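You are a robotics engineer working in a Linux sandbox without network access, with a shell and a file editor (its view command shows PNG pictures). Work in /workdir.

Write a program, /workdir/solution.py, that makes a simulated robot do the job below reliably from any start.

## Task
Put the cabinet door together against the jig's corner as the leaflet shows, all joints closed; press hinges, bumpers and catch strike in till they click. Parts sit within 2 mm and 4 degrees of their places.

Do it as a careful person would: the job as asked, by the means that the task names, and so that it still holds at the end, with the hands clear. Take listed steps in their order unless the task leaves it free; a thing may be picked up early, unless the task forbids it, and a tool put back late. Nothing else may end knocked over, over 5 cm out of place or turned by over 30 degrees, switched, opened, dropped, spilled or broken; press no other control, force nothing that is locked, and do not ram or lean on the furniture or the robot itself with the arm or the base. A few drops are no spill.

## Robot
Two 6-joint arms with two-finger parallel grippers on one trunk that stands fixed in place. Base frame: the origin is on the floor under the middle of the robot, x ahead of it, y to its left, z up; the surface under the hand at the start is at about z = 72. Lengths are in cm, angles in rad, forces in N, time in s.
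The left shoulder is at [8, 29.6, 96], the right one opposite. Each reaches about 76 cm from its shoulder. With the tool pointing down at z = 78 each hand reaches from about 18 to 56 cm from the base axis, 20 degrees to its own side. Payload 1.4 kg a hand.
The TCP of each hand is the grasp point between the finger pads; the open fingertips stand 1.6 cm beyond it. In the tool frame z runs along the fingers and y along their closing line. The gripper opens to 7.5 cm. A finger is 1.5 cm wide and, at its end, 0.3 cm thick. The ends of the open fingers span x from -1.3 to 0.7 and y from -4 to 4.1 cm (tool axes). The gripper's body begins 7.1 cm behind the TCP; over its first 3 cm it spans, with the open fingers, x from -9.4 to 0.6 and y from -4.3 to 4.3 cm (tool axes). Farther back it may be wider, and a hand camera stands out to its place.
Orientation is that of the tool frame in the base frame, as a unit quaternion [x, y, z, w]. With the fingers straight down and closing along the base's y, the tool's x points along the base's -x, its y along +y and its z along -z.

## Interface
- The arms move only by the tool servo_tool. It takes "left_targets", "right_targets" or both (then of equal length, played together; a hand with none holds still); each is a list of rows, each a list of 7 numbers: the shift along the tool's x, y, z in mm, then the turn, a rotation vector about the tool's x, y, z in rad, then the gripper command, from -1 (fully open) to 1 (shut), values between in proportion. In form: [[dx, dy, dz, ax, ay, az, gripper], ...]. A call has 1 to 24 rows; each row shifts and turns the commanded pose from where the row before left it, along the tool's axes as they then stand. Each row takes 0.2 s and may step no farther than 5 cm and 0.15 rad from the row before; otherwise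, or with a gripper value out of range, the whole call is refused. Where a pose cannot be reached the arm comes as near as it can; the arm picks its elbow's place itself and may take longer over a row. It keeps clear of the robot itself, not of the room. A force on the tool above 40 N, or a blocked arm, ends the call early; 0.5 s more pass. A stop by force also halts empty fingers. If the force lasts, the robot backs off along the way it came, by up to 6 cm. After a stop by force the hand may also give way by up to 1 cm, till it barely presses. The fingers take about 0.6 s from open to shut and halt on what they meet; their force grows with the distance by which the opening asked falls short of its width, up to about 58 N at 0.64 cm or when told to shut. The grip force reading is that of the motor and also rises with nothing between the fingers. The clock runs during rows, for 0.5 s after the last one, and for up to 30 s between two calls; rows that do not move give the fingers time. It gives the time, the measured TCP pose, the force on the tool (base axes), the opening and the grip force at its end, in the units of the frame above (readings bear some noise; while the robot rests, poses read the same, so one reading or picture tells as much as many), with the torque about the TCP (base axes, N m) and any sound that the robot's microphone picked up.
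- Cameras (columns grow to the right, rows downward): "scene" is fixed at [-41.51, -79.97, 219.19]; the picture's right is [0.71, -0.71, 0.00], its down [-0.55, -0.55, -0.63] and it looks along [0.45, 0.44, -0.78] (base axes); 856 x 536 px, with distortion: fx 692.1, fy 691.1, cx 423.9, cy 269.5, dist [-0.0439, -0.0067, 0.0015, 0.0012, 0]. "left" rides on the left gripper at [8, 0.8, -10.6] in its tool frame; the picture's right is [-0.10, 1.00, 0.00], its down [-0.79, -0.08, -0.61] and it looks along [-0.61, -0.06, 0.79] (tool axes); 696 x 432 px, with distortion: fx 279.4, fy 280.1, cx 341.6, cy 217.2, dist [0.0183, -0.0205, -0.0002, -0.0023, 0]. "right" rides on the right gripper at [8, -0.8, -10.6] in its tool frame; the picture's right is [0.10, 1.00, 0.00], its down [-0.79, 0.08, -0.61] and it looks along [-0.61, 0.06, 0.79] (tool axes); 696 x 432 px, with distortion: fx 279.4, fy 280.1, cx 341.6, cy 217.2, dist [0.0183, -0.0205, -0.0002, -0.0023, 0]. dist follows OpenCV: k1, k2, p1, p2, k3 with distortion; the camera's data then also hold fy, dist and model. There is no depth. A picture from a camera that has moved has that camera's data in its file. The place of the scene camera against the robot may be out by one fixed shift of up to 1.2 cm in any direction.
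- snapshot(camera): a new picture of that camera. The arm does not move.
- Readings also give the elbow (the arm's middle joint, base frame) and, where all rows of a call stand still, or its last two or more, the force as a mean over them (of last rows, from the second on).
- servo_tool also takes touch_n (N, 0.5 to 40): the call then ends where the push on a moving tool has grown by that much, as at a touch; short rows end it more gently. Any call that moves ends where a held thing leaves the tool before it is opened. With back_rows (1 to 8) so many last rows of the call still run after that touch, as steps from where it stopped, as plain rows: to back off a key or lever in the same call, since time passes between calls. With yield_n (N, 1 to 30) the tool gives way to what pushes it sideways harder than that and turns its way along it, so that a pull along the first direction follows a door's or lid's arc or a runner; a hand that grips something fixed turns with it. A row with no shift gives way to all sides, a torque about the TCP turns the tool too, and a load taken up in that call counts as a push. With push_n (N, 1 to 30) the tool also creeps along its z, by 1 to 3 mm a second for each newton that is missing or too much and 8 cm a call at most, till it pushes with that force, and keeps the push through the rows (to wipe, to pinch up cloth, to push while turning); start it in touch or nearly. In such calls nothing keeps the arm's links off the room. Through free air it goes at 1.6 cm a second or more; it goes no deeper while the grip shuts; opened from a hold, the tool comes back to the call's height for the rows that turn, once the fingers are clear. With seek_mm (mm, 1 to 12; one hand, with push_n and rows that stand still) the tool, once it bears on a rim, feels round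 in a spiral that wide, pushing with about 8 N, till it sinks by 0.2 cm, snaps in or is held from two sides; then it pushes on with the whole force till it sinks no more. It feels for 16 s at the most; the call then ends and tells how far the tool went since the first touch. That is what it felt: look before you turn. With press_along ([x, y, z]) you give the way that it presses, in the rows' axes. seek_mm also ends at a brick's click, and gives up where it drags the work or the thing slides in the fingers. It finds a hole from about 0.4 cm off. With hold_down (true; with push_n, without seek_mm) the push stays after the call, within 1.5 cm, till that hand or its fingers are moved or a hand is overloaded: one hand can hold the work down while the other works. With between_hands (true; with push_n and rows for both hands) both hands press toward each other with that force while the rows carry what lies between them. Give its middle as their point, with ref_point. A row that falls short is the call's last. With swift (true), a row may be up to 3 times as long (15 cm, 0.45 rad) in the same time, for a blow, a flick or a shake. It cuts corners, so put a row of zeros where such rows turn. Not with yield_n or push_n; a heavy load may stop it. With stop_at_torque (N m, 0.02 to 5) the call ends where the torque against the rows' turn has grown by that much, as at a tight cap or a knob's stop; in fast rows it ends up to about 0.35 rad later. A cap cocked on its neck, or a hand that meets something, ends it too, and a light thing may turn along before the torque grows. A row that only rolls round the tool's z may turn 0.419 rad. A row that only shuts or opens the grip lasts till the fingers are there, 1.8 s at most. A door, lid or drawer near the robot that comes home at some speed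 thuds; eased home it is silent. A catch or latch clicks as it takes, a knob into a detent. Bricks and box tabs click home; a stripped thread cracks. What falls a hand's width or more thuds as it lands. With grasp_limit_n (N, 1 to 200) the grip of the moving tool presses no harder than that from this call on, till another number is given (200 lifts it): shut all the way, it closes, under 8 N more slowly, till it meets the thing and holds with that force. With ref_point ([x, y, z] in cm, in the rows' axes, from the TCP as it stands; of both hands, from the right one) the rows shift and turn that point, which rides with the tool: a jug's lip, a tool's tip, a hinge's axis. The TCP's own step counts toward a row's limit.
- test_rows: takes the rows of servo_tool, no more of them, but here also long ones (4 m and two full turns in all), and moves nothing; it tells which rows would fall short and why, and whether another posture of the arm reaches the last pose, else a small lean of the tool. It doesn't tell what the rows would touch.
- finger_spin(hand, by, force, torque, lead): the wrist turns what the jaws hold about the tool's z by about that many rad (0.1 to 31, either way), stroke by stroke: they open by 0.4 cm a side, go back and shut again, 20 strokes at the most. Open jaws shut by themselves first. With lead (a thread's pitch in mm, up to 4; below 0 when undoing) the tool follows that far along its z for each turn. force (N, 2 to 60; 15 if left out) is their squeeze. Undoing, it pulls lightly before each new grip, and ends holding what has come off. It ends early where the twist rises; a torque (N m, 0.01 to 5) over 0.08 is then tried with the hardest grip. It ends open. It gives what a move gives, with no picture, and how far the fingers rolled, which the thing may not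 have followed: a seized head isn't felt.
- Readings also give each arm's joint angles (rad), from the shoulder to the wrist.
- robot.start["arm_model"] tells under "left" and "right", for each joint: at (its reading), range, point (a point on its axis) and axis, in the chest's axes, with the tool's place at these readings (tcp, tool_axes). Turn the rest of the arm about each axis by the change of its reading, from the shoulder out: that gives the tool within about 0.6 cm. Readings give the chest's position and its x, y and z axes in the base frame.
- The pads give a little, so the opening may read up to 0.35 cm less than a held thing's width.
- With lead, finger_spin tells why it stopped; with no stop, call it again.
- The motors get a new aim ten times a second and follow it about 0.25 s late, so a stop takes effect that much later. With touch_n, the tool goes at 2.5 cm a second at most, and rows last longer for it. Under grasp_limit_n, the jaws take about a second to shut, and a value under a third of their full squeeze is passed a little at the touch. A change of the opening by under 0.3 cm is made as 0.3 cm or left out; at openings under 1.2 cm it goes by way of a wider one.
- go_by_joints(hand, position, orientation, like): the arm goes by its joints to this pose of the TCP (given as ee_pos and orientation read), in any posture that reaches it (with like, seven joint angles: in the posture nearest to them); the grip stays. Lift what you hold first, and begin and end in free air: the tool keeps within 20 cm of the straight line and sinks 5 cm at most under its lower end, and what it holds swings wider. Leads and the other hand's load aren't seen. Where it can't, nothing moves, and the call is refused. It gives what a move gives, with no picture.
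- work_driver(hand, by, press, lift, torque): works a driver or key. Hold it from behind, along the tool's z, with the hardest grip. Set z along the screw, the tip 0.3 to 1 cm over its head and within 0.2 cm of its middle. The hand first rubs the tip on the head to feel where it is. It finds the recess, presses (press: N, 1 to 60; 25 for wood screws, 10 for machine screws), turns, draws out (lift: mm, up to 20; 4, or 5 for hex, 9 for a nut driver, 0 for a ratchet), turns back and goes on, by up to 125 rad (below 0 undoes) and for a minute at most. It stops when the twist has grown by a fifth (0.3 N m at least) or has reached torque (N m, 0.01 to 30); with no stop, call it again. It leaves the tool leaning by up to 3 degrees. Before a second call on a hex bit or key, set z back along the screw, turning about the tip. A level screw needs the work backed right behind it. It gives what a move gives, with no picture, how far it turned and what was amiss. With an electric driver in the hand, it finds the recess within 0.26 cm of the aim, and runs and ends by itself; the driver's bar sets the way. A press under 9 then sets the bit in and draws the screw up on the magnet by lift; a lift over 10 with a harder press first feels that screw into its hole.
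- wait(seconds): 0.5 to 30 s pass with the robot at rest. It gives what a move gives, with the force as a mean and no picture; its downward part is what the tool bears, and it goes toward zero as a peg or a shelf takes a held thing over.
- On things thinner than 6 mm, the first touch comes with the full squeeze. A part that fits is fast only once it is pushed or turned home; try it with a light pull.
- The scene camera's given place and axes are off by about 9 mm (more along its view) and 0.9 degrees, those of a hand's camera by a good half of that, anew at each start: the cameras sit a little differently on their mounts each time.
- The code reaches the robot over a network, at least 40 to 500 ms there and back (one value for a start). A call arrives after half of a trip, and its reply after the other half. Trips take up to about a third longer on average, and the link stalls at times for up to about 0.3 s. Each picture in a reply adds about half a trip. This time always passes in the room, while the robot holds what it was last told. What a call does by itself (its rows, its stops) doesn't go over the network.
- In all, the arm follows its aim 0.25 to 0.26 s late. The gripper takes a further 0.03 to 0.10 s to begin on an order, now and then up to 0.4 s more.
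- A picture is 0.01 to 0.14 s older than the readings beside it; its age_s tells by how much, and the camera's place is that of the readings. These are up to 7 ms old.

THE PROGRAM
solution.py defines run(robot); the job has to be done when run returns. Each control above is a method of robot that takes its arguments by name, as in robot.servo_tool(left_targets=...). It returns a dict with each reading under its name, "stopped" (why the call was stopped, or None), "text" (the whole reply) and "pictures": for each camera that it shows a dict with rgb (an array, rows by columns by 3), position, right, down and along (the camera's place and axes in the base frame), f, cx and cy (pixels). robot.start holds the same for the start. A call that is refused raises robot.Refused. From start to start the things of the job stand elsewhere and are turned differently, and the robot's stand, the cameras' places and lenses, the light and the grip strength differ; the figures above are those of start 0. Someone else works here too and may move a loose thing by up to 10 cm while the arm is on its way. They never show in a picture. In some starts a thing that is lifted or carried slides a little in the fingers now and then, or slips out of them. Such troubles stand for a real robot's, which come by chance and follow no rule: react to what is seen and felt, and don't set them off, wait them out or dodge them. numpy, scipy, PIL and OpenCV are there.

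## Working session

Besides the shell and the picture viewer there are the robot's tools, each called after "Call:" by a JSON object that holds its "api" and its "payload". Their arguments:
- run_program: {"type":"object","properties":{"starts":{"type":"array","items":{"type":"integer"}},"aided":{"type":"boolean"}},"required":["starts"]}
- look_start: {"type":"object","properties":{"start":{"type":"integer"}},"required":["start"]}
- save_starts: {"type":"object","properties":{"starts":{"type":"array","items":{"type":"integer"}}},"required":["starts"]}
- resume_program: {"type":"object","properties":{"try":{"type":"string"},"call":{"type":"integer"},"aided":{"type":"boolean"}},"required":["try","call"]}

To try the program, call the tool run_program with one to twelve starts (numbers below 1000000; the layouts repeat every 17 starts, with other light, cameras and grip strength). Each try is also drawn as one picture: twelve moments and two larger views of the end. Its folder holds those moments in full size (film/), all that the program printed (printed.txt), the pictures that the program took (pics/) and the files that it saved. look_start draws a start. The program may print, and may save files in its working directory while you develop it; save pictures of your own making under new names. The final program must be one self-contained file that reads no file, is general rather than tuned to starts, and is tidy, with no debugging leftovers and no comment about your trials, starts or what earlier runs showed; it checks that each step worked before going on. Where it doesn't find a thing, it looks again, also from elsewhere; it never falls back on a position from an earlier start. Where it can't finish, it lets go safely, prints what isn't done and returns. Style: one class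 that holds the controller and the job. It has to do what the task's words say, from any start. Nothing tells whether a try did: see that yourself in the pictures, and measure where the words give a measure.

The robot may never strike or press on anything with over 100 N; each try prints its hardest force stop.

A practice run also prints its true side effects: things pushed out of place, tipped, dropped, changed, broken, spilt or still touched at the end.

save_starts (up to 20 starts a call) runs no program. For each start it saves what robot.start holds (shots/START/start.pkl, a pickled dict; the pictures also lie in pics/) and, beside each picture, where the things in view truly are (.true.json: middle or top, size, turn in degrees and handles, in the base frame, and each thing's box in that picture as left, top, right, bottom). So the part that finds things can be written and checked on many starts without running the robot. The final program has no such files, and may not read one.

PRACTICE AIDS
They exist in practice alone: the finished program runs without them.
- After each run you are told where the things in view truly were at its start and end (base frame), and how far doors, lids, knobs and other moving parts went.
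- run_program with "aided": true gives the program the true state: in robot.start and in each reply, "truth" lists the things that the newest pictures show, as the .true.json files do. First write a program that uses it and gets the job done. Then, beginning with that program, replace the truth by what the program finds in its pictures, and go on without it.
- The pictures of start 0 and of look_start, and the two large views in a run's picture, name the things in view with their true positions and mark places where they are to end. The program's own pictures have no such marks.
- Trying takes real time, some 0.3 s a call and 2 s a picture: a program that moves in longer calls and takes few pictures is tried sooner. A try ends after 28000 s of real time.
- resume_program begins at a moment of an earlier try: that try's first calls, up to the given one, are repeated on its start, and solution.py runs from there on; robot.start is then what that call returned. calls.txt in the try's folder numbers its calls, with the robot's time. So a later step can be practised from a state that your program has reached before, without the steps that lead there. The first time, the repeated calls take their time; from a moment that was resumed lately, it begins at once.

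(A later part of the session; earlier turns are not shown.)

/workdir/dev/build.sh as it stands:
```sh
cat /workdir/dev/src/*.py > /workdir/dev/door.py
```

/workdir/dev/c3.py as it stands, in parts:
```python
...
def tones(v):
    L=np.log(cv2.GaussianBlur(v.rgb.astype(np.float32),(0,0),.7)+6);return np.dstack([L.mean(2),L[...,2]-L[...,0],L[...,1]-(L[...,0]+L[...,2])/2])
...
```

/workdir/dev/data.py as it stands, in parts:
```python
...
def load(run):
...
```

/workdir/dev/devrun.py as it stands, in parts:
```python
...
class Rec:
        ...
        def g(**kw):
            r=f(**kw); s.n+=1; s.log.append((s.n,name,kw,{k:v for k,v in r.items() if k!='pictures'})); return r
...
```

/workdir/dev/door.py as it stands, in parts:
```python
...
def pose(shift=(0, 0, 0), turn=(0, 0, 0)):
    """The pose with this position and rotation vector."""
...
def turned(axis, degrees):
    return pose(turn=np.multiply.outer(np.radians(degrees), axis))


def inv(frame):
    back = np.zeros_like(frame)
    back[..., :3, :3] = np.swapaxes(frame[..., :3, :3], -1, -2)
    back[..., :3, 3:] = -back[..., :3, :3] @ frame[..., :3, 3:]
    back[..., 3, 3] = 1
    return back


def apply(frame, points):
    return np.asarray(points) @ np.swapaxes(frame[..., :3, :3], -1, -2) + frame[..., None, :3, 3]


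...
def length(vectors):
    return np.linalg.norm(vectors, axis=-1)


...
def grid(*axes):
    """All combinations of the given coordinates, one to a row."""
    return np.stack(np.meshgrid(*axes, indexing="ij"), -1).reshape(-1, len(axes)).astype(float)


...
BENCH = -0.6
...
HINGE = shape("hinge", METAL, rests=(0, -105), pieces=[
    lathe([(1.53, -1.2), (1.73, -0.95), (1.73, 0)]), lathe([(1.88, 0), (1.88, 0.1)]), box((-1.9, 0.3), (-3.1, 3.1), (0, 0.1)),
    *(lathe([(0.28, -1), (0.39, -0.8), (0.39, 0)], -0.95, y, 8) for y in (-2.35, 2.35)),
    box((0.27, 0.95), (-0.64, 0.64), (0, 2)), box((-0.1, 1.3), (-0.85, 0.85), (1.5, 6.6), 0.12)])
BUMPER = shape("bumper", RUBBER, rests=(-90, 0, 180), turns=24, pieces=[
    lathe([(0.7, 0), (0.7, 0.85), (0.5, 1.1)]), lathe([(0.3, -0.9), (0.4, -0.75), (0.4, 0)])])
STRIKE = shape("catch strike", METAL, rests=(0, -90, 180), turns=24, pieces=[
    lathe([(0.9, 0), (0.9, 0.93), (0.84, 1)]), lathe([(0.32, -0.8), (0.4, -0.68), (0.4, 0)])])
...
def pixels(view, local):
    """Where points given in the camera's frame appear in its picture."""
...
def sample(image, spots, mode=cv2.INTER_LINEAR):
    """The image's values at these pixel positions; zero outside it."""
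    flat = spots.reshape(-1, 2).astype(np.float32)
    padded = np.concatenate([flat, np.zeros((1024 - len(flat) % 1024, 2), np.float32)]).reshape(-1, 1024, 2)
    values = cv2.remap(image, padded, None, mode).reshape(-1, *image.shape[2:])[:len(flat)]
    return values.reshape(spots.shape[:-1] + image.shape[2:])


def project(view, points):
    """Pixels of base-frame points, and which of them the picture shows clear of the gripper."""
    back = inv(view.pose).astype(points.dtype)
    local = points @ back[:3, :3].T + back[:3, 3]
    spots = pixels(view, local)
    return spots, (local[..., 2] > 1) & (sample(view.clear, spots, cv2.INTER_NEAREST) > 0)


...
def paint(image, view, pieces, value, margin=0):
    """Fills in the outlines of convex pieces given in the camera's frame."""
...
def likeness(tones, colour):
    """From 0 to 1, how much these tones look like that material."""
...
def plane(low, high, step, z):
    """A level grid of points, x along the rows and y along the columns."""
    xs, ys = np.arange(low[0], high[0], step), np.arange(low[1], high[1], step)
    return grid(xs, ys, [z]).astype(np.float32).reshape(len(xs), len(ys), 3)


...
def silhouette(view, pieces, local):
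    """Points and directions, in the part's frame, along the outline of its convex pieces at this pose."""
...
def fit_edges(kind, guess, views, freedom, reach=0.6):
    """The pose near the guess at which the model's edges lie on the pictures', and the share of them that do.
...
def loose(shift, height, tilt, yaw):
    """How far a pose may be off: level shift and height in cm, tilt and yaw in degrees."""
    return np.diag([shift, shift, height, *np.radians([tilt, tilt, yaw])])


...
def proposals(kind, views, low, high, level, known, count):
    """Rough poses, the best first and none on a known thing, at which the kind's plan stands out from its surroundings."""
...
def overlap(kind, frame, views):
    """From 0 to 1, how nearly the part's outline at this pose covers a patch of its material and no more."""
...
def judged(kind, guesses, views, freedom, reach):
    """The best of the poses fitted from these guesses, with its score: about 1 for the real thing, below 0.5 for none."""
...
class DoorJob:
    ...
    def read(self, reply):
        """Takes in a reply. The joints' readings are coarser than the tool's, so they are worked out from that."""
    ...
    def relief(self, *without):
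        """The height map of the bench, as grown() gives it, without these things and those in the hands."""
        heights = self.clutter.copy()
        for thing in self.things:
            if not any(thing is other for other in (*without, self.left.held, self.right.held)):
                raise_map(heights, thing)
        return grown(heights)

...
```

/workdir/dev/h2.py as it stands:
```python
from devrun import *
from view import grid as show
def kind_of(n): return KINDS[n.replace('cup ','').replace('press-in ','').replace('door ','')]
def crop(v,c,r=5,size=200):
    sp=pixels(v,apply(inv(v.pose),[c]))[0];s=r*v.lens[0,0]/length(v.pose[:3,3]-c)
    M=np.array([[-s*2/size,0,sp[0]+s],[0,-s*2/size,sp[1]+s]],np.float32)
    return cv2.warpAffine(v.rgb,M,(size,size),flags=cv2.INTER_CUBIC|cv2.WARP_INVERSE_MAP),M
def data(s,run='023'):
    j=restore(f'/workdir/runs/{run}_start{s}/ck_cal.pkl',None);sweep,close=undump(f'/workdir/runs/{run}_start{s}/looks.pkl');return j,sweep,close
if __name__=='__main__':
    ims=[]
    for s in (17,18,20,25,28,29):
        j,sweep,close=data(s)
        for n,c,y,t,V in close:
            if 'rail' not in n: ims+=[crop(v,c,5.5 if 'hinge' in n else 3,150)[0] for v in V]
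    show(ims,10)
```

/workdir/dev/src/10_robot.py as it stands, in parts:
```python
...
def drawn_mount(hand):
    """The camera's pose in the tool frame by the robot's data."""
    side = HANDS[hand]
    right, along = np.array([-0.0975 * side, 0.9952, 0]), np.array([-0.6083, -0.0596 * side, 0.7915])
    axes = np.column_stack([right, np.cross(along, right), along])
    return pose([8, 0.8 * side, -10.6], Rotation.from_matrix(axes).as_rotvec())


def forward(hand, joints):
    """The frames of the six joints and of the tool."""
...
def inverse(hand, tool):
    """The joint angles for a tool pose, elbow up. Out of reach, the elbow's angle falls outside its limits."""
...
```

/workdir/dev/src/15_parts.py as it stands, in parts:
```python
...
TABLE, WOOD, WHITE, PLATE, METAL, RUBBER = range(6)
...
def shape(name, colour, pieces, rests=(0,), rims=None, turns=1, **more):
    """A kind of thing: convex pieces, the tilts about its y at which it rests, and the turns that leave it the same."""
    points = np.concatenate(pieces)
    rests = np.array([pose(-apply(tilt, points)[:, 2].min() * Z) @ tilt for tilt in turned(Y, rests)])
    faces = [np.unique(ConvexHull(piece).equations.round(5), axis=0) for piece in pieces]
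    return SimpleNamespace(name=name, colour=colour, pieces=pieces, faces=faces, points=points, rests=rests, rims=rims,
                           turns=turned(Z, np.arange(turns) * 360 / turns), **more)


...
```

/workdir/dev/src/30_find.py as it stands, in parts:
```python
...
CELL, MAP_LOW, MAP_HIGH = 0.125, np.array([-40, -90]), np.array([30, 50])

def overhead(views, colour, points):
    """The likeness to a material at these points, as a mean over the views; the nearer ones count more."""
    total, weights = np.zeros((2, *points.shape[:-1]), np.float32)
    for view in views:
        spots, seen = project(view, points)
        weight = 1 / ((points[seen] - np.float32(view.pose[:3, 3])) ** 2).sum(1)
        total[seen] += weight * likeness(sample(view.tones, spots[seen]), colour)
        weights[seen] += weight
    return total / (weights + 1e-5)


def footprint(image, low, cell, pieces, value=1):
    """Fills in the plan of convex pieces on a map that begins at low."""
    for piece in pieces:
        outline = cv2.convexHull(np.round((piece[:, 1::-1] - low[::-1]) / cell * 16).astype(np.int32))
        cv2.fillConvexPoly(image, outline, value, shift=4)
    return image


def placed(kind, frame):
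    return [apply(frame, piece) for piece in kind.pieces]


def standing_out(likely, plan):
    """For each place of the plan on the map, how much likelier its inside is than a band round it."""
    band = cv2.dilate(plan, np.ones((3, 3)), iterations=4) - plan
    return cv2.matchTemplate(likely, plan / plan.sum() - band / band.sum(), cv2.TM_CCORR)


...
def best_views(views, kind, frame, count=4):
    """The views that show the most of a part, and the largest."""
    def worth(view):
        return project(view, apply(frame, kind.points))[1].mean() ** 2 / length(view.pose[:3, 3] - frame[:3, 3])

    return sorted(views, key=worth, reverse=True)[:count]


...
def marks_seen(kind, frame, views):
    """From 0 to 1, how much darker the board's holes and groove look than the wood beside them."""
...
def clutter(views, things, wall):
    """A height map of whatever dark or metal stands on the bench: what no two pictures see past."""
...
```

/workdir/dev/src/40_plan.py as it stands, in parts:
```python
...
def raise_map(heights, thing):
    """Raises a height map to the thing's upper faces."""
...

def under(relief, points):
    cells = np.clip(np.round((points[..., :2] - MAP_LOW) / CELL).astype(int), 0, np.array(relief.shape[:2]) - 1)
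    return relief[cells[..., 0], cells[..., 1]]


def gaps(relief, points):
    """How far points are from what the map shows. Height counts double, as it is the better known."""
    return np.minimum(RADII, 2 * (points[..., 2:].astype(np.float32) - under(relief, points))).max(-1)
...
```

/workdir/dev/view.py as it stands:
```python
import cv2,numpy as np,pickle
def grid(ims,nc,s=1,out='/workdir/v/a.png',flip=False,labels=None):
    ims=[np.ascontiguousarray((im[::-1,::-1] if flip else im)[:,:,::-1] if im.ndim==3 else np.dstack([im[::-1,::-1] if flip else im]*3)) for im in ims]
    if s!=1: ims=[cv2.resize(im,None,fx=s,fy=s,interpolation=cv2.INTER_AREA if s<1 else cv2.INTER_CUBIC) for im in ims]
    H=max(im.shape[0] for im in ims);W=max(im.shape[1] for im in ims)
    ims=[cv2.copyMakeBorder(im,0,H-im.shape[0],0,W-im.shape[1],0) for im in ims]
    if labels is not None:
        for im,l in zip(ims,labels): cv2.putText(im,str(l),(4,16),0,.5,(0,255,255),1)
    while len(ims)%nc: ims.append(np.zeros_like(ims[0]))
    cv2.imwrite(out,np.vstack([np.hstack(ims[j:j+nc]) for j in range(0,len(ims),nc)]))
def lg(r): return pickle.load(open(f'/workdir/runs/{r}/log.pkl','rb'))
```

Call:
{"api": "resume_program", "payload": {"try": "023_start20", "call": 41}}

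```text
start 20: the program ran to its end; ended at 182 s after 52 calls; force stops 0; side effects: none; picture: runs/024_start20/film.png
truly, at the start (base frame, cm): hinge stile middle [52.5, 35.6, 72.9], turned 2.0 degrees; catch stile middle [47.9, 26.5, 72.9], turned 3.0 degrees; door rail middle [43.9, 45.6, 72.9], turned -95.0 degrees; door rail middle [63.2, 44.6, 72.9], turned -104.0 degrees; door plank middle [52.4, -17.3, 73.2], turned -4.0 degrees; door plank middle [47.7, -24.5, 73.2], turned 1.0 degrees; door plank middle [44.1, -31.8, 73.2], turned -1.0 degrees; cup hinge middle [75.8, -37.7, 73.1], turned -41.0 degrees; cup hinge middle [50.2, -40.2, 73.1], turned -87.0 degrees; press-in bumper middle [47.6, -3.1, 73.3], turned 150.0 degrees; catch strike middle [74.0, -23.3, 72.9], turned -67.0 degrees; press-in bumper middle [59.4, -35.9, 72.7], turned 161.0 degrees; leg socket middle [42.5, -53.5, 74.0], turned -97.0 degrees; leg socket middle [42.5, -62.5, 74.0], turned -85.0 degrees; leg socket middle [51.5, -53.5, 74.0], turned -82.0 degrees; cabinet leg middle [60.2, -44.8, 75.7], turned -90.0 degrees
truly, at the end (base frame, cm): hinge stile middle [52.5, 35.6, 72.9], turned 2.0 degrees; catch stile middle [47.9, 26.5, 72.9], turned 3.0 degrees; door rail middle [43.9, 45.6, 72.9], turned -95.0 degrees; door rail middle [63.2, 44.6, 72.9], turned -104.0 degrees; door plank middle [52.4, -17.3, 73.2], turned -4.0 degrees; door plank middle [47.7, -24.5, 73.2], turned 1.0 degrees; door plank middle [44.1, -31.8, 73.2], turned -1.0 degrees; cup hinge middle [75.8, -37.7, 73.1], turned -41.0 degrees; cup hinge middle [50.2, -40.2, 73.1], turned -87.0 degrees; press-in bumper middle [47.6, -3.1, 73.3], turned 150.0 degrees; catch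 strike middle [74.0, -23.3, 72.9], turned -67.0 degrees; press-in bumper middle [59.4, -35.9, 72.7], turned 161.0 degrees; door leaflet middle [73.4, 7.5, 85.3], turned -90.0 degrees
travel ['1.4s 0.10/0.17', '2.9s 0.10/0.17', '4.4s 0.10/0.17', '5.9s 0.10/0.17']
travel ['1.4s 0.14/0.14', '2.9s 0.14/0.14', '4.4s 0.15/0.13', '5.9s 0.16/0.17']
travel ['1.5s 0.01/0.00', '3.0s 0.01/0.00', '4.5s 0.02/0.00', '6.0s 0.02/0.00']
travel ['1.5s 0.02/0.08', '3.0s 0.02/0.10', '4.5s 0.02/0.09', '6.0s 0.01/0.09']
travel ['1.5s 0.04/0.11', '3.0s 0.05/0.12', '4.5s 0.05/0.16', '5.9s 0.06/0.16']
small ['1.5s 0.04/0.11', '3.0s 0.05/0.11', '4.5s 0.05/0.11', '6.0s 0.05/0.11']
small ['1.6s 0.04/0.12', '3.1s 0.05/0.12', '4.5s 0.05/0.12', '6.0s 0.04/0.12']
small ['1.5s 0.02/0.04', '3.0s 0.02/0.04', '4.5s 0.02/0.04', '5.9s 0.03/0.06']
small ['1.5s 0.01/0.00', '3.0s 0.01/0.00', '4.5s 0.01/0.06', '6.0s 0.01/0.06']
small ['1.5s 0.06/0.00', '3.0s 0.07/0.00', '4.5s 0.06/0.06', '6.0s 0.07/0.06']
dict_keys(['stopped', 'text', 'taken', 'pictures']) taken
```

```bash
cd /workdir/dev; python - <<'E'
from h2 import *
import glob
for s,I in ((20,(7,8,9,12)),(25,(18,19,20))):
    j,sweep,close=data(s);V=sweep+[v for c in close for v in c[-1]]
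    F=sorted(glob.glob(f'/workdir/runs/023_start{s}/pics/*.json'),key=lambda f:int(os.path.basename(f).split('_')[0]))[-len(V):]
    for i in I:
        v,f=V[i],F[i];d=json.load(open(f));P=forward(v.hand,v.joints)[-1]@drawn_mount(v.hand)
        Q=np.eye(4);Q[:3]=np.column_stack([d['right'],d['down'],d['along'],d['position']])
        print(s,i,f[-14:],v.joints,inverse(v.hand,Q@inv(drawn_mount(v.hand)))-v.joints,d['age_s'])
E
```

```text
20 7 080_right.json [-0.09  1.35  0.72  0.45  1.29  1.7 ] [-0.  0. -0. -0.  0. -0.] 0.046
20 8 084_right.json [ 0.05  1.37  0.52  0.75  1.12 -1.81] [ 0.   -0.03  0.02 -0.02  0.    0.  ] 0.04
20 9 087_right.json [ 0.03  0.98  1.31  0.85  1.81 -1.2 ] [ 0.    0.   -0.01  0.   -0.    0.  ] 0.021
20 12 096_right.json [-0.16  1.31  0.69  0.53  1.75  1.97] [-0.    0.    0.02  0.01  0.    0.  ] 0.025
25 18 107_right.json [ 0.7   1.22  1.12  1.11  2.17 -1.66] [ 0. -0.  0.  0. -0.  0.] 0.041
25 19 111_right.json [0.08 1.35 0.62 0.85 1.25 1.45] [-0.   -0.02  0.01 -0.    0.   -0.  ] 0.053
25 20 113_right.json [0.32 1.07 1.08 0.42 1.87 0.95] [-0. -0. -0.  0.  0.  0.] 0.041
```

```bash
cd /workdir/dev; cat > h3.py <<'E'
from h2 import *
from data import draw
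FR={HINGE.name:loose(.6,.3,5,10),BUMPER.name:loose(.5,.1,0,15),STRIKE.name:loose(.5,.1,0,0)}
def drawfit(v,k,f,c,r,size=150):
    im,M=crop(v,c,r,size);Mi=cv2.invertAffineTransform(M)
    e=silhouette(v,k.pieces,inv(v.pose)@f);sp,ok=project(v,apply(f,e[:,0]))
    im=np.clip(im.astype(float)*(70/max(np.median(im),25)),0,255).astype(np.uint8)
    for p in sp[ok]@Mi[:,:2].T+Mi[:,2]: cv2.circle(im,tuple(np.round(p).astype(int)),1,(255,0,0),-1)
    return im
if __name__=='__main__':
  ims=[]
  for s in (17,18,20,25,28,29):
    j,sweep,close=data(s)
    for n,c,y,t,V in close:
        if 'rail' in n: continue
        k=kind_of(n);lev=0 if -26.5<c[0]<1.5 and c[1]>-30.5 else BENCH;t0=time.time()
        P=proposals(k,V,c[:2]-4,c[:2]+4,lev,j.things,2)
        G=[g@fl for g in P[:1] for fl in [np.eye(4)]]
        f,sc=judged(k,G,V,FR[k.name],.5)
        mid=apply(f,[(k.points.min(0)+k.points.max(0))/2])[0]
        print(s,n,'sc %.2f ov %.2f'%(sc,overlap(k,f,V)),mid-c,'z',f[:3,2],'y %.0f'%np.degrees(np.arctan2(f[1,1],f[0,1])),'truth',y,t,'%.1fs'%(time.time()-t0))
        ims+=[drawfit(v,k,f,c,5.5 if 'hinge' in n else 3) for v in V]
  show(ims,10)
E
python h3.py
```

```text
17 catch strike sc 0.58 ov 0.71 [-0.263  0.012  0.187] z [ 0.901 -0.434  0.   ] y -116 truth -87.0 0 0.1s
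17 hinge sc 0.47 ov 0.75 [-0.43   0.2    0.108] z [-0.553  0.791 -0.262] y 35 truth -143.0 105 0.3s
17 hinge sc 0.10 ov 0.48 [-0.923 -0.267  2.94 ] z [-0.015 -0.049  0.999] y 25 truth 139.0 105 0.3s
17 bumper sc 0.59 ov 0.73 [-0.466 -0.55   0.266] z [0. 0. 1.] y -51 truth 46.0 90 0.0s
17 bumper sc 0.00 ov 0.00 [-2.579  0.038  0.299] z [0. 0. 1.] y 173 truth 37.0 90 0.0s
18 catch strike sc 0.50 ov 0.72 [-0.018  0.004 -0.114] z [0. 0. 1.] y -167 truth -58.0 0 0.0s
18 hinge sc 1.05 ov 0.86 [-0.149 -0.149  0.294] z [0.012 0.008 1.   ] y 92 truth -89.0 0 0.2s
18 hinge sc 0.86 ov 0.85 [-0.234  0.087  0.354] z [-0.441  0.851 -0.287] y 27 truth -153.0 105 0.3s
18 bumper sc 0.52 ov 0.66 [-0.279 -0.363 -0.029] z [0. 0. 1.] y -108 truth 82.0 90 0.1s
18 bumper sc 0.92 ov 0.81 [-0.308 -0.051  0.177] z [-0.232 -0.973  0.   ] y 167 truth 81.0 90 0.0s
20 catch strike sc 0.27 ov 0.36 [ 0.118 -0.123  0.074] z [0. 0. 1.] y -141 truth -67.0 0 0.0s
20 hinge sc 0.86 ov 0.84 [-0.108  0.012  0.383] z [-0.97  -0.057 -0.236] y 93 truth -87.0 105 0.2s
20 hinge sc 0.33 ov 0.42 [-0.07  -0.016  0.107] z [-0.654 -0.73  -0.198] y 138 truth -41.0 105 0.2s
20 bumper sc 0.38 ov 0.60 [-0.078 -0.172  0.026] z [0. 0. 1.] y -137 truth 150.0 90 0.0s
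20 bumper sc 0.33 ov 0.62 [0.406 0.089 0.072] z [0. 0. 1.] y -114 truth 161.0 90 0.0s
25 catch strike sc 0.93 ov 0.72 [-0.302  0.02   0.033] z [0. 0. 1.] y 90 truth 124.0 0 0.0s
25 hinge sc 0.49 ov 0.63 [-0.519 -0.185  0.077] z [ 0.356  0.889 -0.288] y -21 truth 158.0 105 0.2s
25 hinge sc 0.62 ov 0.75 [ 0.067  0.016 -0.42 ] z [-0.925  0.322 -0.202] y 70 truth -109.0 93 0.2s
25 bumper sc 0.44 ov 0.56 [-0.136 -0.054  0.252] z [0. 0. 1.] y 63 truth -133.0 90 0.0s
25 bumper sc 0.19 ov 0.39 [ 2.426 -0.101  0.314] z [0. 0. 1.] y 85 truth 43.0 90 0.0s
28 catch strike sc 1.01 ov 0.77 [-0.491 -0.248 -0.145] z [0. 0. 1.] y -167 truth -163.0 0 0.1s
28 hinge sc 0.82 ov 0.86 [-0.382 -0.026 -0.054] z [ 0.913  0.311 -0.263] y -71 truth 109.0 105 0.2s
28 hinge sc 0.26 ov 0.60 [-2.702 -0.643  3.117] z [-0.068 -0.055  0.996] y 104 truth 101.0 105 0.2s
28 bumper sc 0.49 ov 0.63 [-0.278  0.207  0.208] z [0. 0. 1.] y 168 truth -127.0 90 0.1s
28 bumper sc 0.44 ov 0.62 [-0.61   0.156  0.066] z [0. 0. 1.] y -131 truth -53.0 90 0.1s
29 catch strike sc 1.04 ov 0.82 [-0.318 -0.004  0.073] z [0. 0. 1.] y -167 truth 123.0 0 0.1s
29 hinge sc 0.51 ov 0.74 [-0.262 -0.121 -0.264] z [-0.505  0.827 -0.246] y 31 truth -149.0 103 0.2s
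29 hinge sc 0.69 ov 0.77 [-0.279 -1.604  0.291] z [-0.239  0.936 -0.258] y 14 truth -175.0 105 0.2s
29 bumper sc 0.53 ov 0.69 [-0.401  0.216  0.219] z [0. 0. 1.] y -60 truth -73.0 90 0.0s
29 bumper sc 0.35 ov 0.57 [ 0.075 -0.063  0.232] z [0. 0. 1.] y 124 truth 89.0 90 0.0s
```

View /workdir/v/a.png

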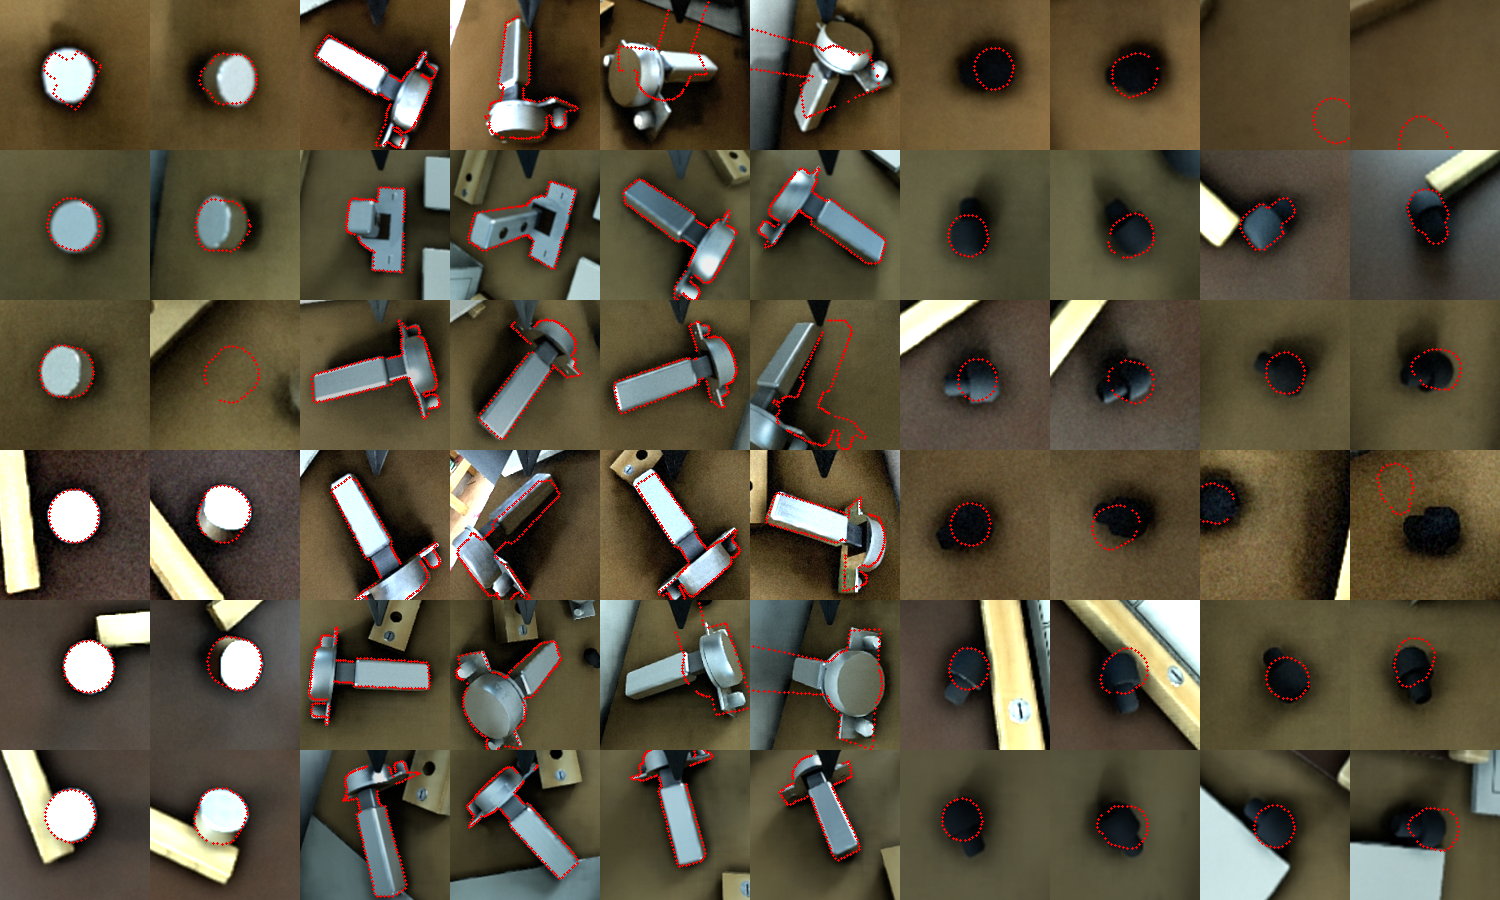

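```bash
cd /workdir/dev; cat > h4.py <<'E'
from h2 import *
ims=[]
for s in (17,18,20,25,28,29):
    j,sweep,close=data(s)
    for n,c,y,t,V in close:
        if 'rail' in n: continue
        k=kind_of(n)
        for v in V:
            w=SimpleNamespace(**vars(v));w.rgb=(255*np.dstack([likeness(v.tones,k.colour)]*3)).astype(np.uint8)
            ims.append(crop(w,c,5.5 if 'hinge' in n else 3,130)[0])
        if k is BUMPER:
            v=V[0];sp=pixels(v,apply(inv(v.pose),[c]))[0].astype(int);print(s,'in',v.tones[sp[1]-3:sp[1]+4,sp[0]-3:sp[0]+4].reshape(-1,3).mean(0)-BENCH_TONE,v.rgb[sp[1]-3:sp[1]+4,sp[0]-3:sp[0]+4].reshape(-1,3).mean(0),'out',v.tones[sp[1]-3:sp[1]+4,sp[0]+28:sp[0]+34].reshape(-1,3).mean(0)-BENCH_TONE,v.rgb[sp[1]-3:sp[1]+4,sp[0]+28:sp[0]+34].reshape(-1,3).mean(0))
show(ims,10)
E
python h4.py
```

```text
17 in [-39.78  89.67 -11.24] [2.51 3.73 4.76] out [ 6.43  4.95 -1.29] [44.81 35.93 21.45]
17 in [23.1   5.9  -0.39] [58.1  47.57 29.  ] out [16.21  1.95 -0.02] [53.57 42.98 25.21]
18 in [-42.18  90.86  -6.69] [ 7.57 13.33 16.59] out [10.21  5.88 -1.05] [97.79 95.52 67.  ]
18 in [-35.98  91.9   -4.2 ] [13.86 23.02 27.1 ] out [8.64 6.6  0.52] [93.98 94.07 66.69]
20 in [-30.41  89.59  -9.82] [12.98 19.04 23.14] out [-11.52  22.17 -14.07] [41.52 36.83 31.26]
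20 in [-28.61  74.39  -7.96] [32.71 40.57 42.53] out [2.98 1.21 0.1 ] [112.69 101.76  65.95]
25 in [-40.35  84.45 -10.67] [4.24 6.08 7.73] out [-13.48  -1.12  -3.36] [37.64 29.93 19.  ]
25 in [-9.92  1.55  0.33] [40.06 33.96 20.98] out [-31.93  -3.6   -0.83] [18.26 14.19  7.31]
28 in [-37.29  73.98  -6.76] [13.39 18.16 19.61] out [-25.79  18.83 -14.71] [37.38 31.88 26.95]
28 in [-44.02  91.9   -7.49] [ 6.18 10.59 13.27] out [-4.31 -1.71  0.62] [82.31 74.83 47.45]
29 in [-45.47  55.53  -5.69] [ 8.88 11.51 11.78] out [-2.45  4.1  -0.62] [99.17 95.67 68.81]
29 in [-37.22  87.41  -5.76] [17.88 27.18 32.98] out [72.26 49.64 -8.88] [203.07 227.71 228.52]
```

View /workdir/v/a.png

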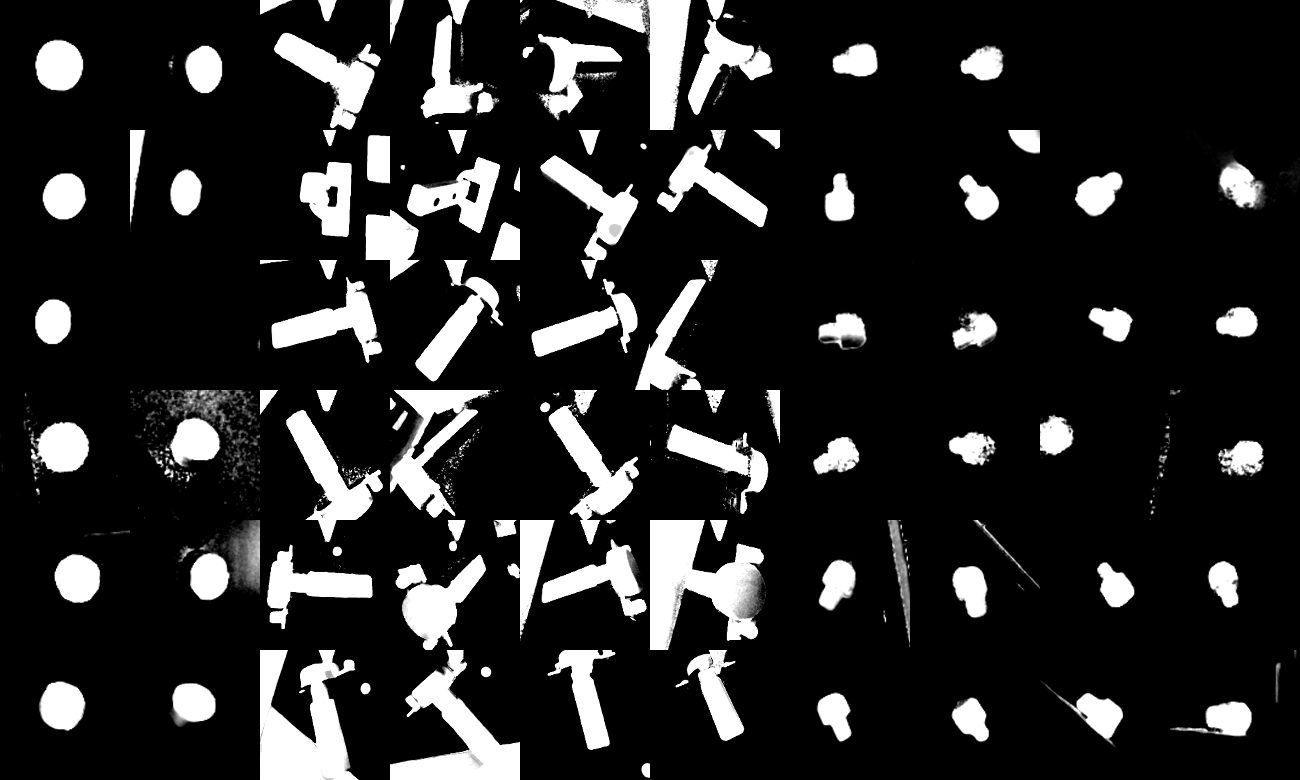

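```bash
cd /workdir/dev; cat > ed.py <<'E'
import re
D='/workdir/dev/src/'
def sub(f,a,b,n=1):
    s=open(D+f).read(); assert a in s,(f,a); open(D+f,'w').write(s.replace(a,b) if n==0 else s.replace(a,b,n))
def fn(f,name,new):
    """replace a function or method by name"""
    s=open(D+f).read()
    m=re.search(r'^( *)(@staticmethod\n *)?def '+name+r'\(.*?(?=^\1(?:def |@|# ---|class |[A-Z_]+[ ,].*=)|^[^ \n]|\Z)',s,re.S|re.M); assert m,(f,name)
    tail=m[0][len(m[0].rstrip('\n')):]
    open(D+f,'w').write(s[:m.start()]+(new.strip('\n')+tail if new.strip() else '')+s[m.end():])
def add(f,new):
    s=open(D+f).read(); open(D+f,'w').write(s.rstrip('\n')+'\n'+new.rstrip('\n')+'\n')
E
cp -r src src_bak1; python - <<'E'
from ed import *
fn('30_find.py','proposals','''
def lying(kind, count):
    """The ways that a part can lie with its middle over the origin, at so many headings."""
    frames = []
    for rest in kind.rests:
        upright_and_round = len(kind.turns) > 2 and abs(rest[2, 2]) > 0.9
        centred = pose(-apply(rest, [kind.middle])[0] * (X + Y)) @ rest
        frames += list(turned(Z, np.linspace(0, 360, 1 if upright_and_round else count, False)) @ centred)
    return np.array(frames)


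def proposals(kind, views, low, high, ground, count):
    """Rough poses on the ground, the best first, at which the kind's plan stands out from its surroundings."""
    radius = length(kind.points - kind.middle).max()
    cell = np.clip(radius / 25, 0.15, 0.3)
    size = int(radius / cell) + 8
    points = plane(low - size * cell, high + size * cell, cell, 0)
    points[..., 2] = under(ground, points)
    height = 2 * kind.half[2] if kind.rims is not None else min(np.ptp(kind.points[:, 0]) / 2, 1.3)
    likely = overhead(views, kind.colour, points + np.float32(height * Z))
    points = points[size:-size, size:-size]
    frames = lying(kind, int(8 * radius) + 4)
    best, which = np.full(points.shape[:2], -1.0), np.zeros(points.shape[:2], int)
    for index, frame in enumerate(frames):
        pieces = placed(kind, frame)[:1 if kind.rims is not None else None]
        plan = footprint(np.zeros((2 * size + 1,) * 2, np.float32), np.full(2, -size * cell), cell, pieces)
        score = standing_out(likely, plan)
        which[score > best] = index
        best = np.maximum(best, score)
    found = []
    for _ in range(count):
        at = np.unravel_index(best.argmax(), best.shape)
        found.append(pose(points[at]) @ frames[which[at]])
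        best[length(points - points[at]) < max(2, np.ptp(kind.points[:, :2], axis=0).min())] = -1
    return found
''')
fn('30_find.py','overlap','''
def masked(view, pieces):
    """The view with these convex pieces left out of what it shows clearly."""
    back = inv(view.pose)
    local = [piece for piece in (apply(back, piece) for piece in pieces) if piece[:, 2].max() > 1]
    return SimpleNamespace(**{**vars(view), "clear": paint(view.clear.copy(), view, local, 0, margin=2)})


def zoomed(view, spot, cell, size):
    """The part of a view round a spot, so many pixels either way, at about so many cm a pixel."""
    scale = length(view.pose[:3, 3] - spot) / view.lens[0, 0] / cell
    corner = size - scale * pixels(view, apply(inv(view.pose), [spot]))[0]
    warp = np.array([[scale, 0, corner[0]], [0, scale, corner[1]], [0, 0, 1]])
    tones, clear = (cv2.warpAffine(image, warp[:2], (2 * size + 1,) * 2) for image in (view.tones, view.clear))
    return SimpleNamespace(pose=view.pose, lens=warp @ view.lens, distortion=view.distortion, tones=tones, clear=clear)


def overlaps(kind, frames, shifts, views):
    """For each pose and each shift of it, from 0 to 1: how nearly the outline covers a patch of its material and no more."""
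    spot = apply(frames[0], [kind.middle])[0]
    cell = max(0.09, length(kind.points - kind.middle).max() / 22)
    size, spare = 40, int(1.5 * length(shifts).max() / cell) + 2
    total, weights = np.zeros((2, len(frames), len(shifts)))
    for view in views:
        patch = zoomed(view, spot, cell, size + spare)
        clear = patch.clear.astype(np.float32)
        likely = likeness(patch.tones, kind.colour) * clear
        at = pixels(patch, apply(inv(view.pose), spot + shifts)) - size
        for i, frame in enumerate(frames):
            inside = paint(np.zeros_like(clear), patch, placed(kind, inv(view.pose) @ frame), 1)[spare:-spare, spare:-spare]
            band = cv2.dilate(inside, np.ones((3, 3)), iterations=5) - inside
            hit, stray, seen = (cv2.matchTemplate(image, part, cv2.TM_CCORR) / (inside.sum() + 1)
                                for image, part in ((likely, inside), (likely, band), (clear, inside)))
            ratio = hit / (stray + 0.8 * seen + 0.2)
            total[i] += sample(seen * (ratio + cv2.dilate(ratio, np.ones((3, 3)))) / 2, at)
            weights[i] += sample(seen, at)
    return total / np.maximum(weights, 0.5)


def likely_poses(kind, views, guess, reach):
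    """The few poses near a guess in which a piece of hardware best matches the pictures, however it lies."""
    middle = apply(guess, [kind.middle])[0]
    spot = np.r_[middle[:2], apply(guess, kind.points)[:, 2].min()]
    frames, steps = pose(spot) @ lying(kind, 30 if kind is HINGE else 16), np.linspace(-reach, reach, 25)
    shifts = grid(steps, steps, [0])
    scores = overlaps(kind, frames, shifts, best_views(views, kind, guess, 3))
    return [pose(shifts[scores[i].argmax()]) @ frames[i] for i in np.argsort(-scores.max(1))[:4]]
''')
fn('30_find.py','judged','''
def judged(kind, guesses, views, plain, freedom, reach):
    """The best of the poses fitted from these guesses, with its score: about 1 for the real thing, below 0.5 for none.

    The plain views are the same ones without what looks like the part's material but is something else.
    """
    fits = []
    for guess in guesses:
        nearest = best_views(views, kind, guess, 6 if kind.rims is not None else 3)
        frame, share = fit_edges(kind, guess, nearest, freedom, reach)
        if kind.rims is None:
            share = 1.4 * share ** 0.3 * overlaps(kind, [frame], np.zeros((1, 3)), best_views(plain, kind, guess, 3)).item() ** 1.5
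        elif len(kind.marks):
            share *= 0.55 + 0.55 * marks_seen(kind, frame, nearest)
        fits.append((frame, share))
    return max(fits, key=lambda fit: fit[1])
''')
sub('15_parts.py','turns=turned(Z, np.arange(turns) * 360 / turns), **more)','middle=(points.min(0) + points.max(0)) / 2, turns=turned(Z, np.arange(turns) * 360 / turns), **more)')
sub('40_plan.py','''def under(relief, points):
    cells = np.clip(np.round((points[..., :2] - MAP_LOW) / CELL).astype(int), 0, np.array(relief.shape[:2]) - 1)
    return relief[cells[..., 0], cells[..., 1]]


''','')
sub('30_find.py','def overhead(','''def under(relief, points):
    """What a map of the bench holds under these points."""
    cells = np.clip(np.round((points[..., :2] - MAP_LOW) / CELL).astype(int), 0, np.array(relief.shape[:2]) - 1)
    return relief[cells[..., 0], cells[..., 1]]


def overhead(''')
E
sh build.sh; cat > h5.py <<'E'
from h3 import *
ims=[];NEG=[]
for s in (17,18,20,25,28,29):
    j,sweep,close=data(s);wall=MAP_LOW[0]+CELL*np.argmax(j.clutter[:,5]>50)
    ground=np.full(j.clutter.shape,BENCH,np.float32);raise_map(ground,j.things[0])
    for n,c,y,t,V in close:
        if 'rail' in n: continue
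        if (s,n,c[0]>10) in ((20,'catch strike',True),(20,'hinge',True)): V=V[:1]
        if (s,n,c[0]>10)==(25,'bumper',True): V=V[1:]
        white=[p for th in j.things if th.kind.colour==WHITE for p in placed(th.kind,th.pose)]+[grid([wall],[y0,y0+10],[BENCH,30]) for y0 in range(-100,40,10)]
        res=[]
        for k in (HINGE,STRIKE,BUMPER):
            t0=time.time();PL=[masked(v,white) for v in V] if k.colour==METAL else V
            P=proposals(k,PL,c[:2]-4,c[:2]+4,ground,1)
            G=likely_poses(k,PL,P[0],2.5 if k is HINGE else 1)
            f,sc=judged(k,G,V,PL,FR[k.name],.5);res.append(sc)
            if k is kind_of(n): F=f;T=time.time()-t0
        k=kind_of(n);f=F;mid=apply(f,[k.middle])[0]
        print(s,n[:6],np.array(res),mid-c,'z',f[:3,2],'y %.0f'%np.degrees(np.arctan2(f[1,1],f[0,1])),'truth',y,t,'%.1fs'%T)
        ims+=[drawfit(v,k,f,c,5.5 if 'hinge' in n else 3) for v in (V*2)[:2]]
show(ims,10)
E
python h5.py
```

```text
17 catch  [0.353 0.928 0.282] [-0.215 -0.04   0.131] z [0. 0. 1.] y 90 truth -87.0 0 0.3s
17 hinge [0.733 0.504 0.196] [-0.392  0.149  0.091] z [-0.607  0.749 -0.265] y 38 truth -143.0 105 1.1s
17 hinge [0.511 0.423 0.115] [-0.321  0.169 -0.055] z [ 0.637  0.726 -0.259] y -42 truth 139.0 105 0.9s
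17 bumper [0.341 0.554 0.806] [-0.21  -0.337  0.063] z [-0.671 -0.741  0.   ] y 138 truth 46.0 90 0.3s
17 bumper [0.042 0.066 0.   ] [-0.551  0.029  0.301] z [ 0.  0. -1.] y 90 truth 37.0 90 0.3s
18 catch  [0.049 0.691 0.003] [-0.016 -0.002 -0.124] z [0. 0. 1.] y 90 truth -58.0 0 0.3s
18 hinge [0.955 0.461 0.105] [-0.143 -0.15   0.288] z [0.011 0.008 1.   ] y 92 truth -89.0 0 0.9s
18 hinge [0.895 0.534 0.306] [-0.234  0.088  0.355] z [-0.441  0.85  -0.287] y 27 truth -153.0 105 0.9s
18 bumper [0.532 0.559 0.769] [-0.136 -0.024  0.201] z [-0.202 -0.979  0.   ] y 168 truth 82.0 90 0.3s
18 bumper [0.115 0.579 0.929] [-0.313 -0.052  0.187] z [-0.238 -0.971  0.   ] y 166 truth 81.0 90 0.3s
20 catch  [0.032 0.731 0.   ] [ 0.609 -0.018 -0.039] z [ 0.383 -0.924  0.   ] y -158 truth -67.0 0 0.1s
20 hinge [0.9   0.639 0.127] [-0.112  0.003  0.385] z [-0.97  -0.057 -0.234] y 93 truth -87.0 105 1.0s
20 hinge [0.847 0.648 0.529] [-0.094 -0.031  0.143] z [-0.653 -0.73  -0.201] y 138 truth -41.0 105 0.5s
20 bumper [0.08  0.636 0.701] [-0.316 -0.13  -0.038] z [ 0.876 -0.482  0.   ] y -119 truth 150.0 90 0.3s
20 bumper [0.297 0.515 0.653] [0.106 0.168 0.079] z [ 0.978 -0.211  0.   ] y -102 truth 161.0 90 0.3s
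25 catch  [0.155 0.884 0.069] [-0.291  0.019  0.018] z [0. 0. 1.] y 90 truth 124.0 0 0.4s
25 hinge [0.589 0.438 0.081] [-0.496 -0.174  0.077] z [ 0.334  0.898 -0.287] y -20 truth 158.0 105 0.9s
25 hinge [0.757 0.475 0.216] [ 0.056  0.013 -0.386] z [-0.92   0.353 -0.17 ] y 69 truth -109.0 93 1.0s
25 bumper [0.044 0.495 0.822] [-0.411 -0.2   -0.36 ] z [0.693 0.721 0.   ] y -44 truth -133.0 90 0.3s
25 bumper [0.039 0.504 0.692] [-0.27  -0.043 -0.032] z [-0.425 -0.905  0.   ] y 155 truth 43.0 90 0.1s
28 catch  [0.144 0.97  0.013] [-0.487 -0.245 -0.144] z [0. 0. 1.] y 90 truth -163.0 0 0.3s
28 hinge [0.955 0.529 0.068] [-0.386 -0.043 -0.06 ] z [ 0.914  0.312 -0.26 ] y -71 truth 109.0 105 0.9s
28 hinge [0.81  0.488 0.105] [-0.355 -0.148  0.035] z [ 0.946  0.174 -0.272] y -79 truth 101.0 105 1.0s
28 bumper [0.093 0.684 1.029] [-0.427 -0.055  0.065] z [0.554 0.833 0.   ] y -34 truth -127.0 90 0.3s
28 bumper [0.177 0.473 0.734] [-0.303 -0.13  -0.158] z [-0.586  0.81   0.   ] y 36 truth -53.0 90 0.4s
29 catch  [0.055 1.008 0.014] [-0.319 -0.001  0.078] z [0. 0. 1.] y 90 truth 123.0 0 0.3s
29 hinge [0.581 0.304 0.274] [-0.345 -0.17  -0.196] z [-0.501  0.829 -0.247] y 31 truth -149.0 103 1.2s
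29 hinge [0.695 0.601 0.359] [-0.253 -1.575  0.339] z [-0.233  0.942 -0.24 ] y 14 truth -175.0 105 1.1s
29 bumper [0.032 0.517 0.74 ] [-0.338 -0.049  0.088] z [-0.331  0.944  0.   ] y 19 truth -73.0 90 0.3s
29 bumper [0.111 0.693 0.991] [-0.34  -0.071 -0.092] z [ 1.    -0.011  0.   ] y -91 truth 89.0 90 0.2s
```

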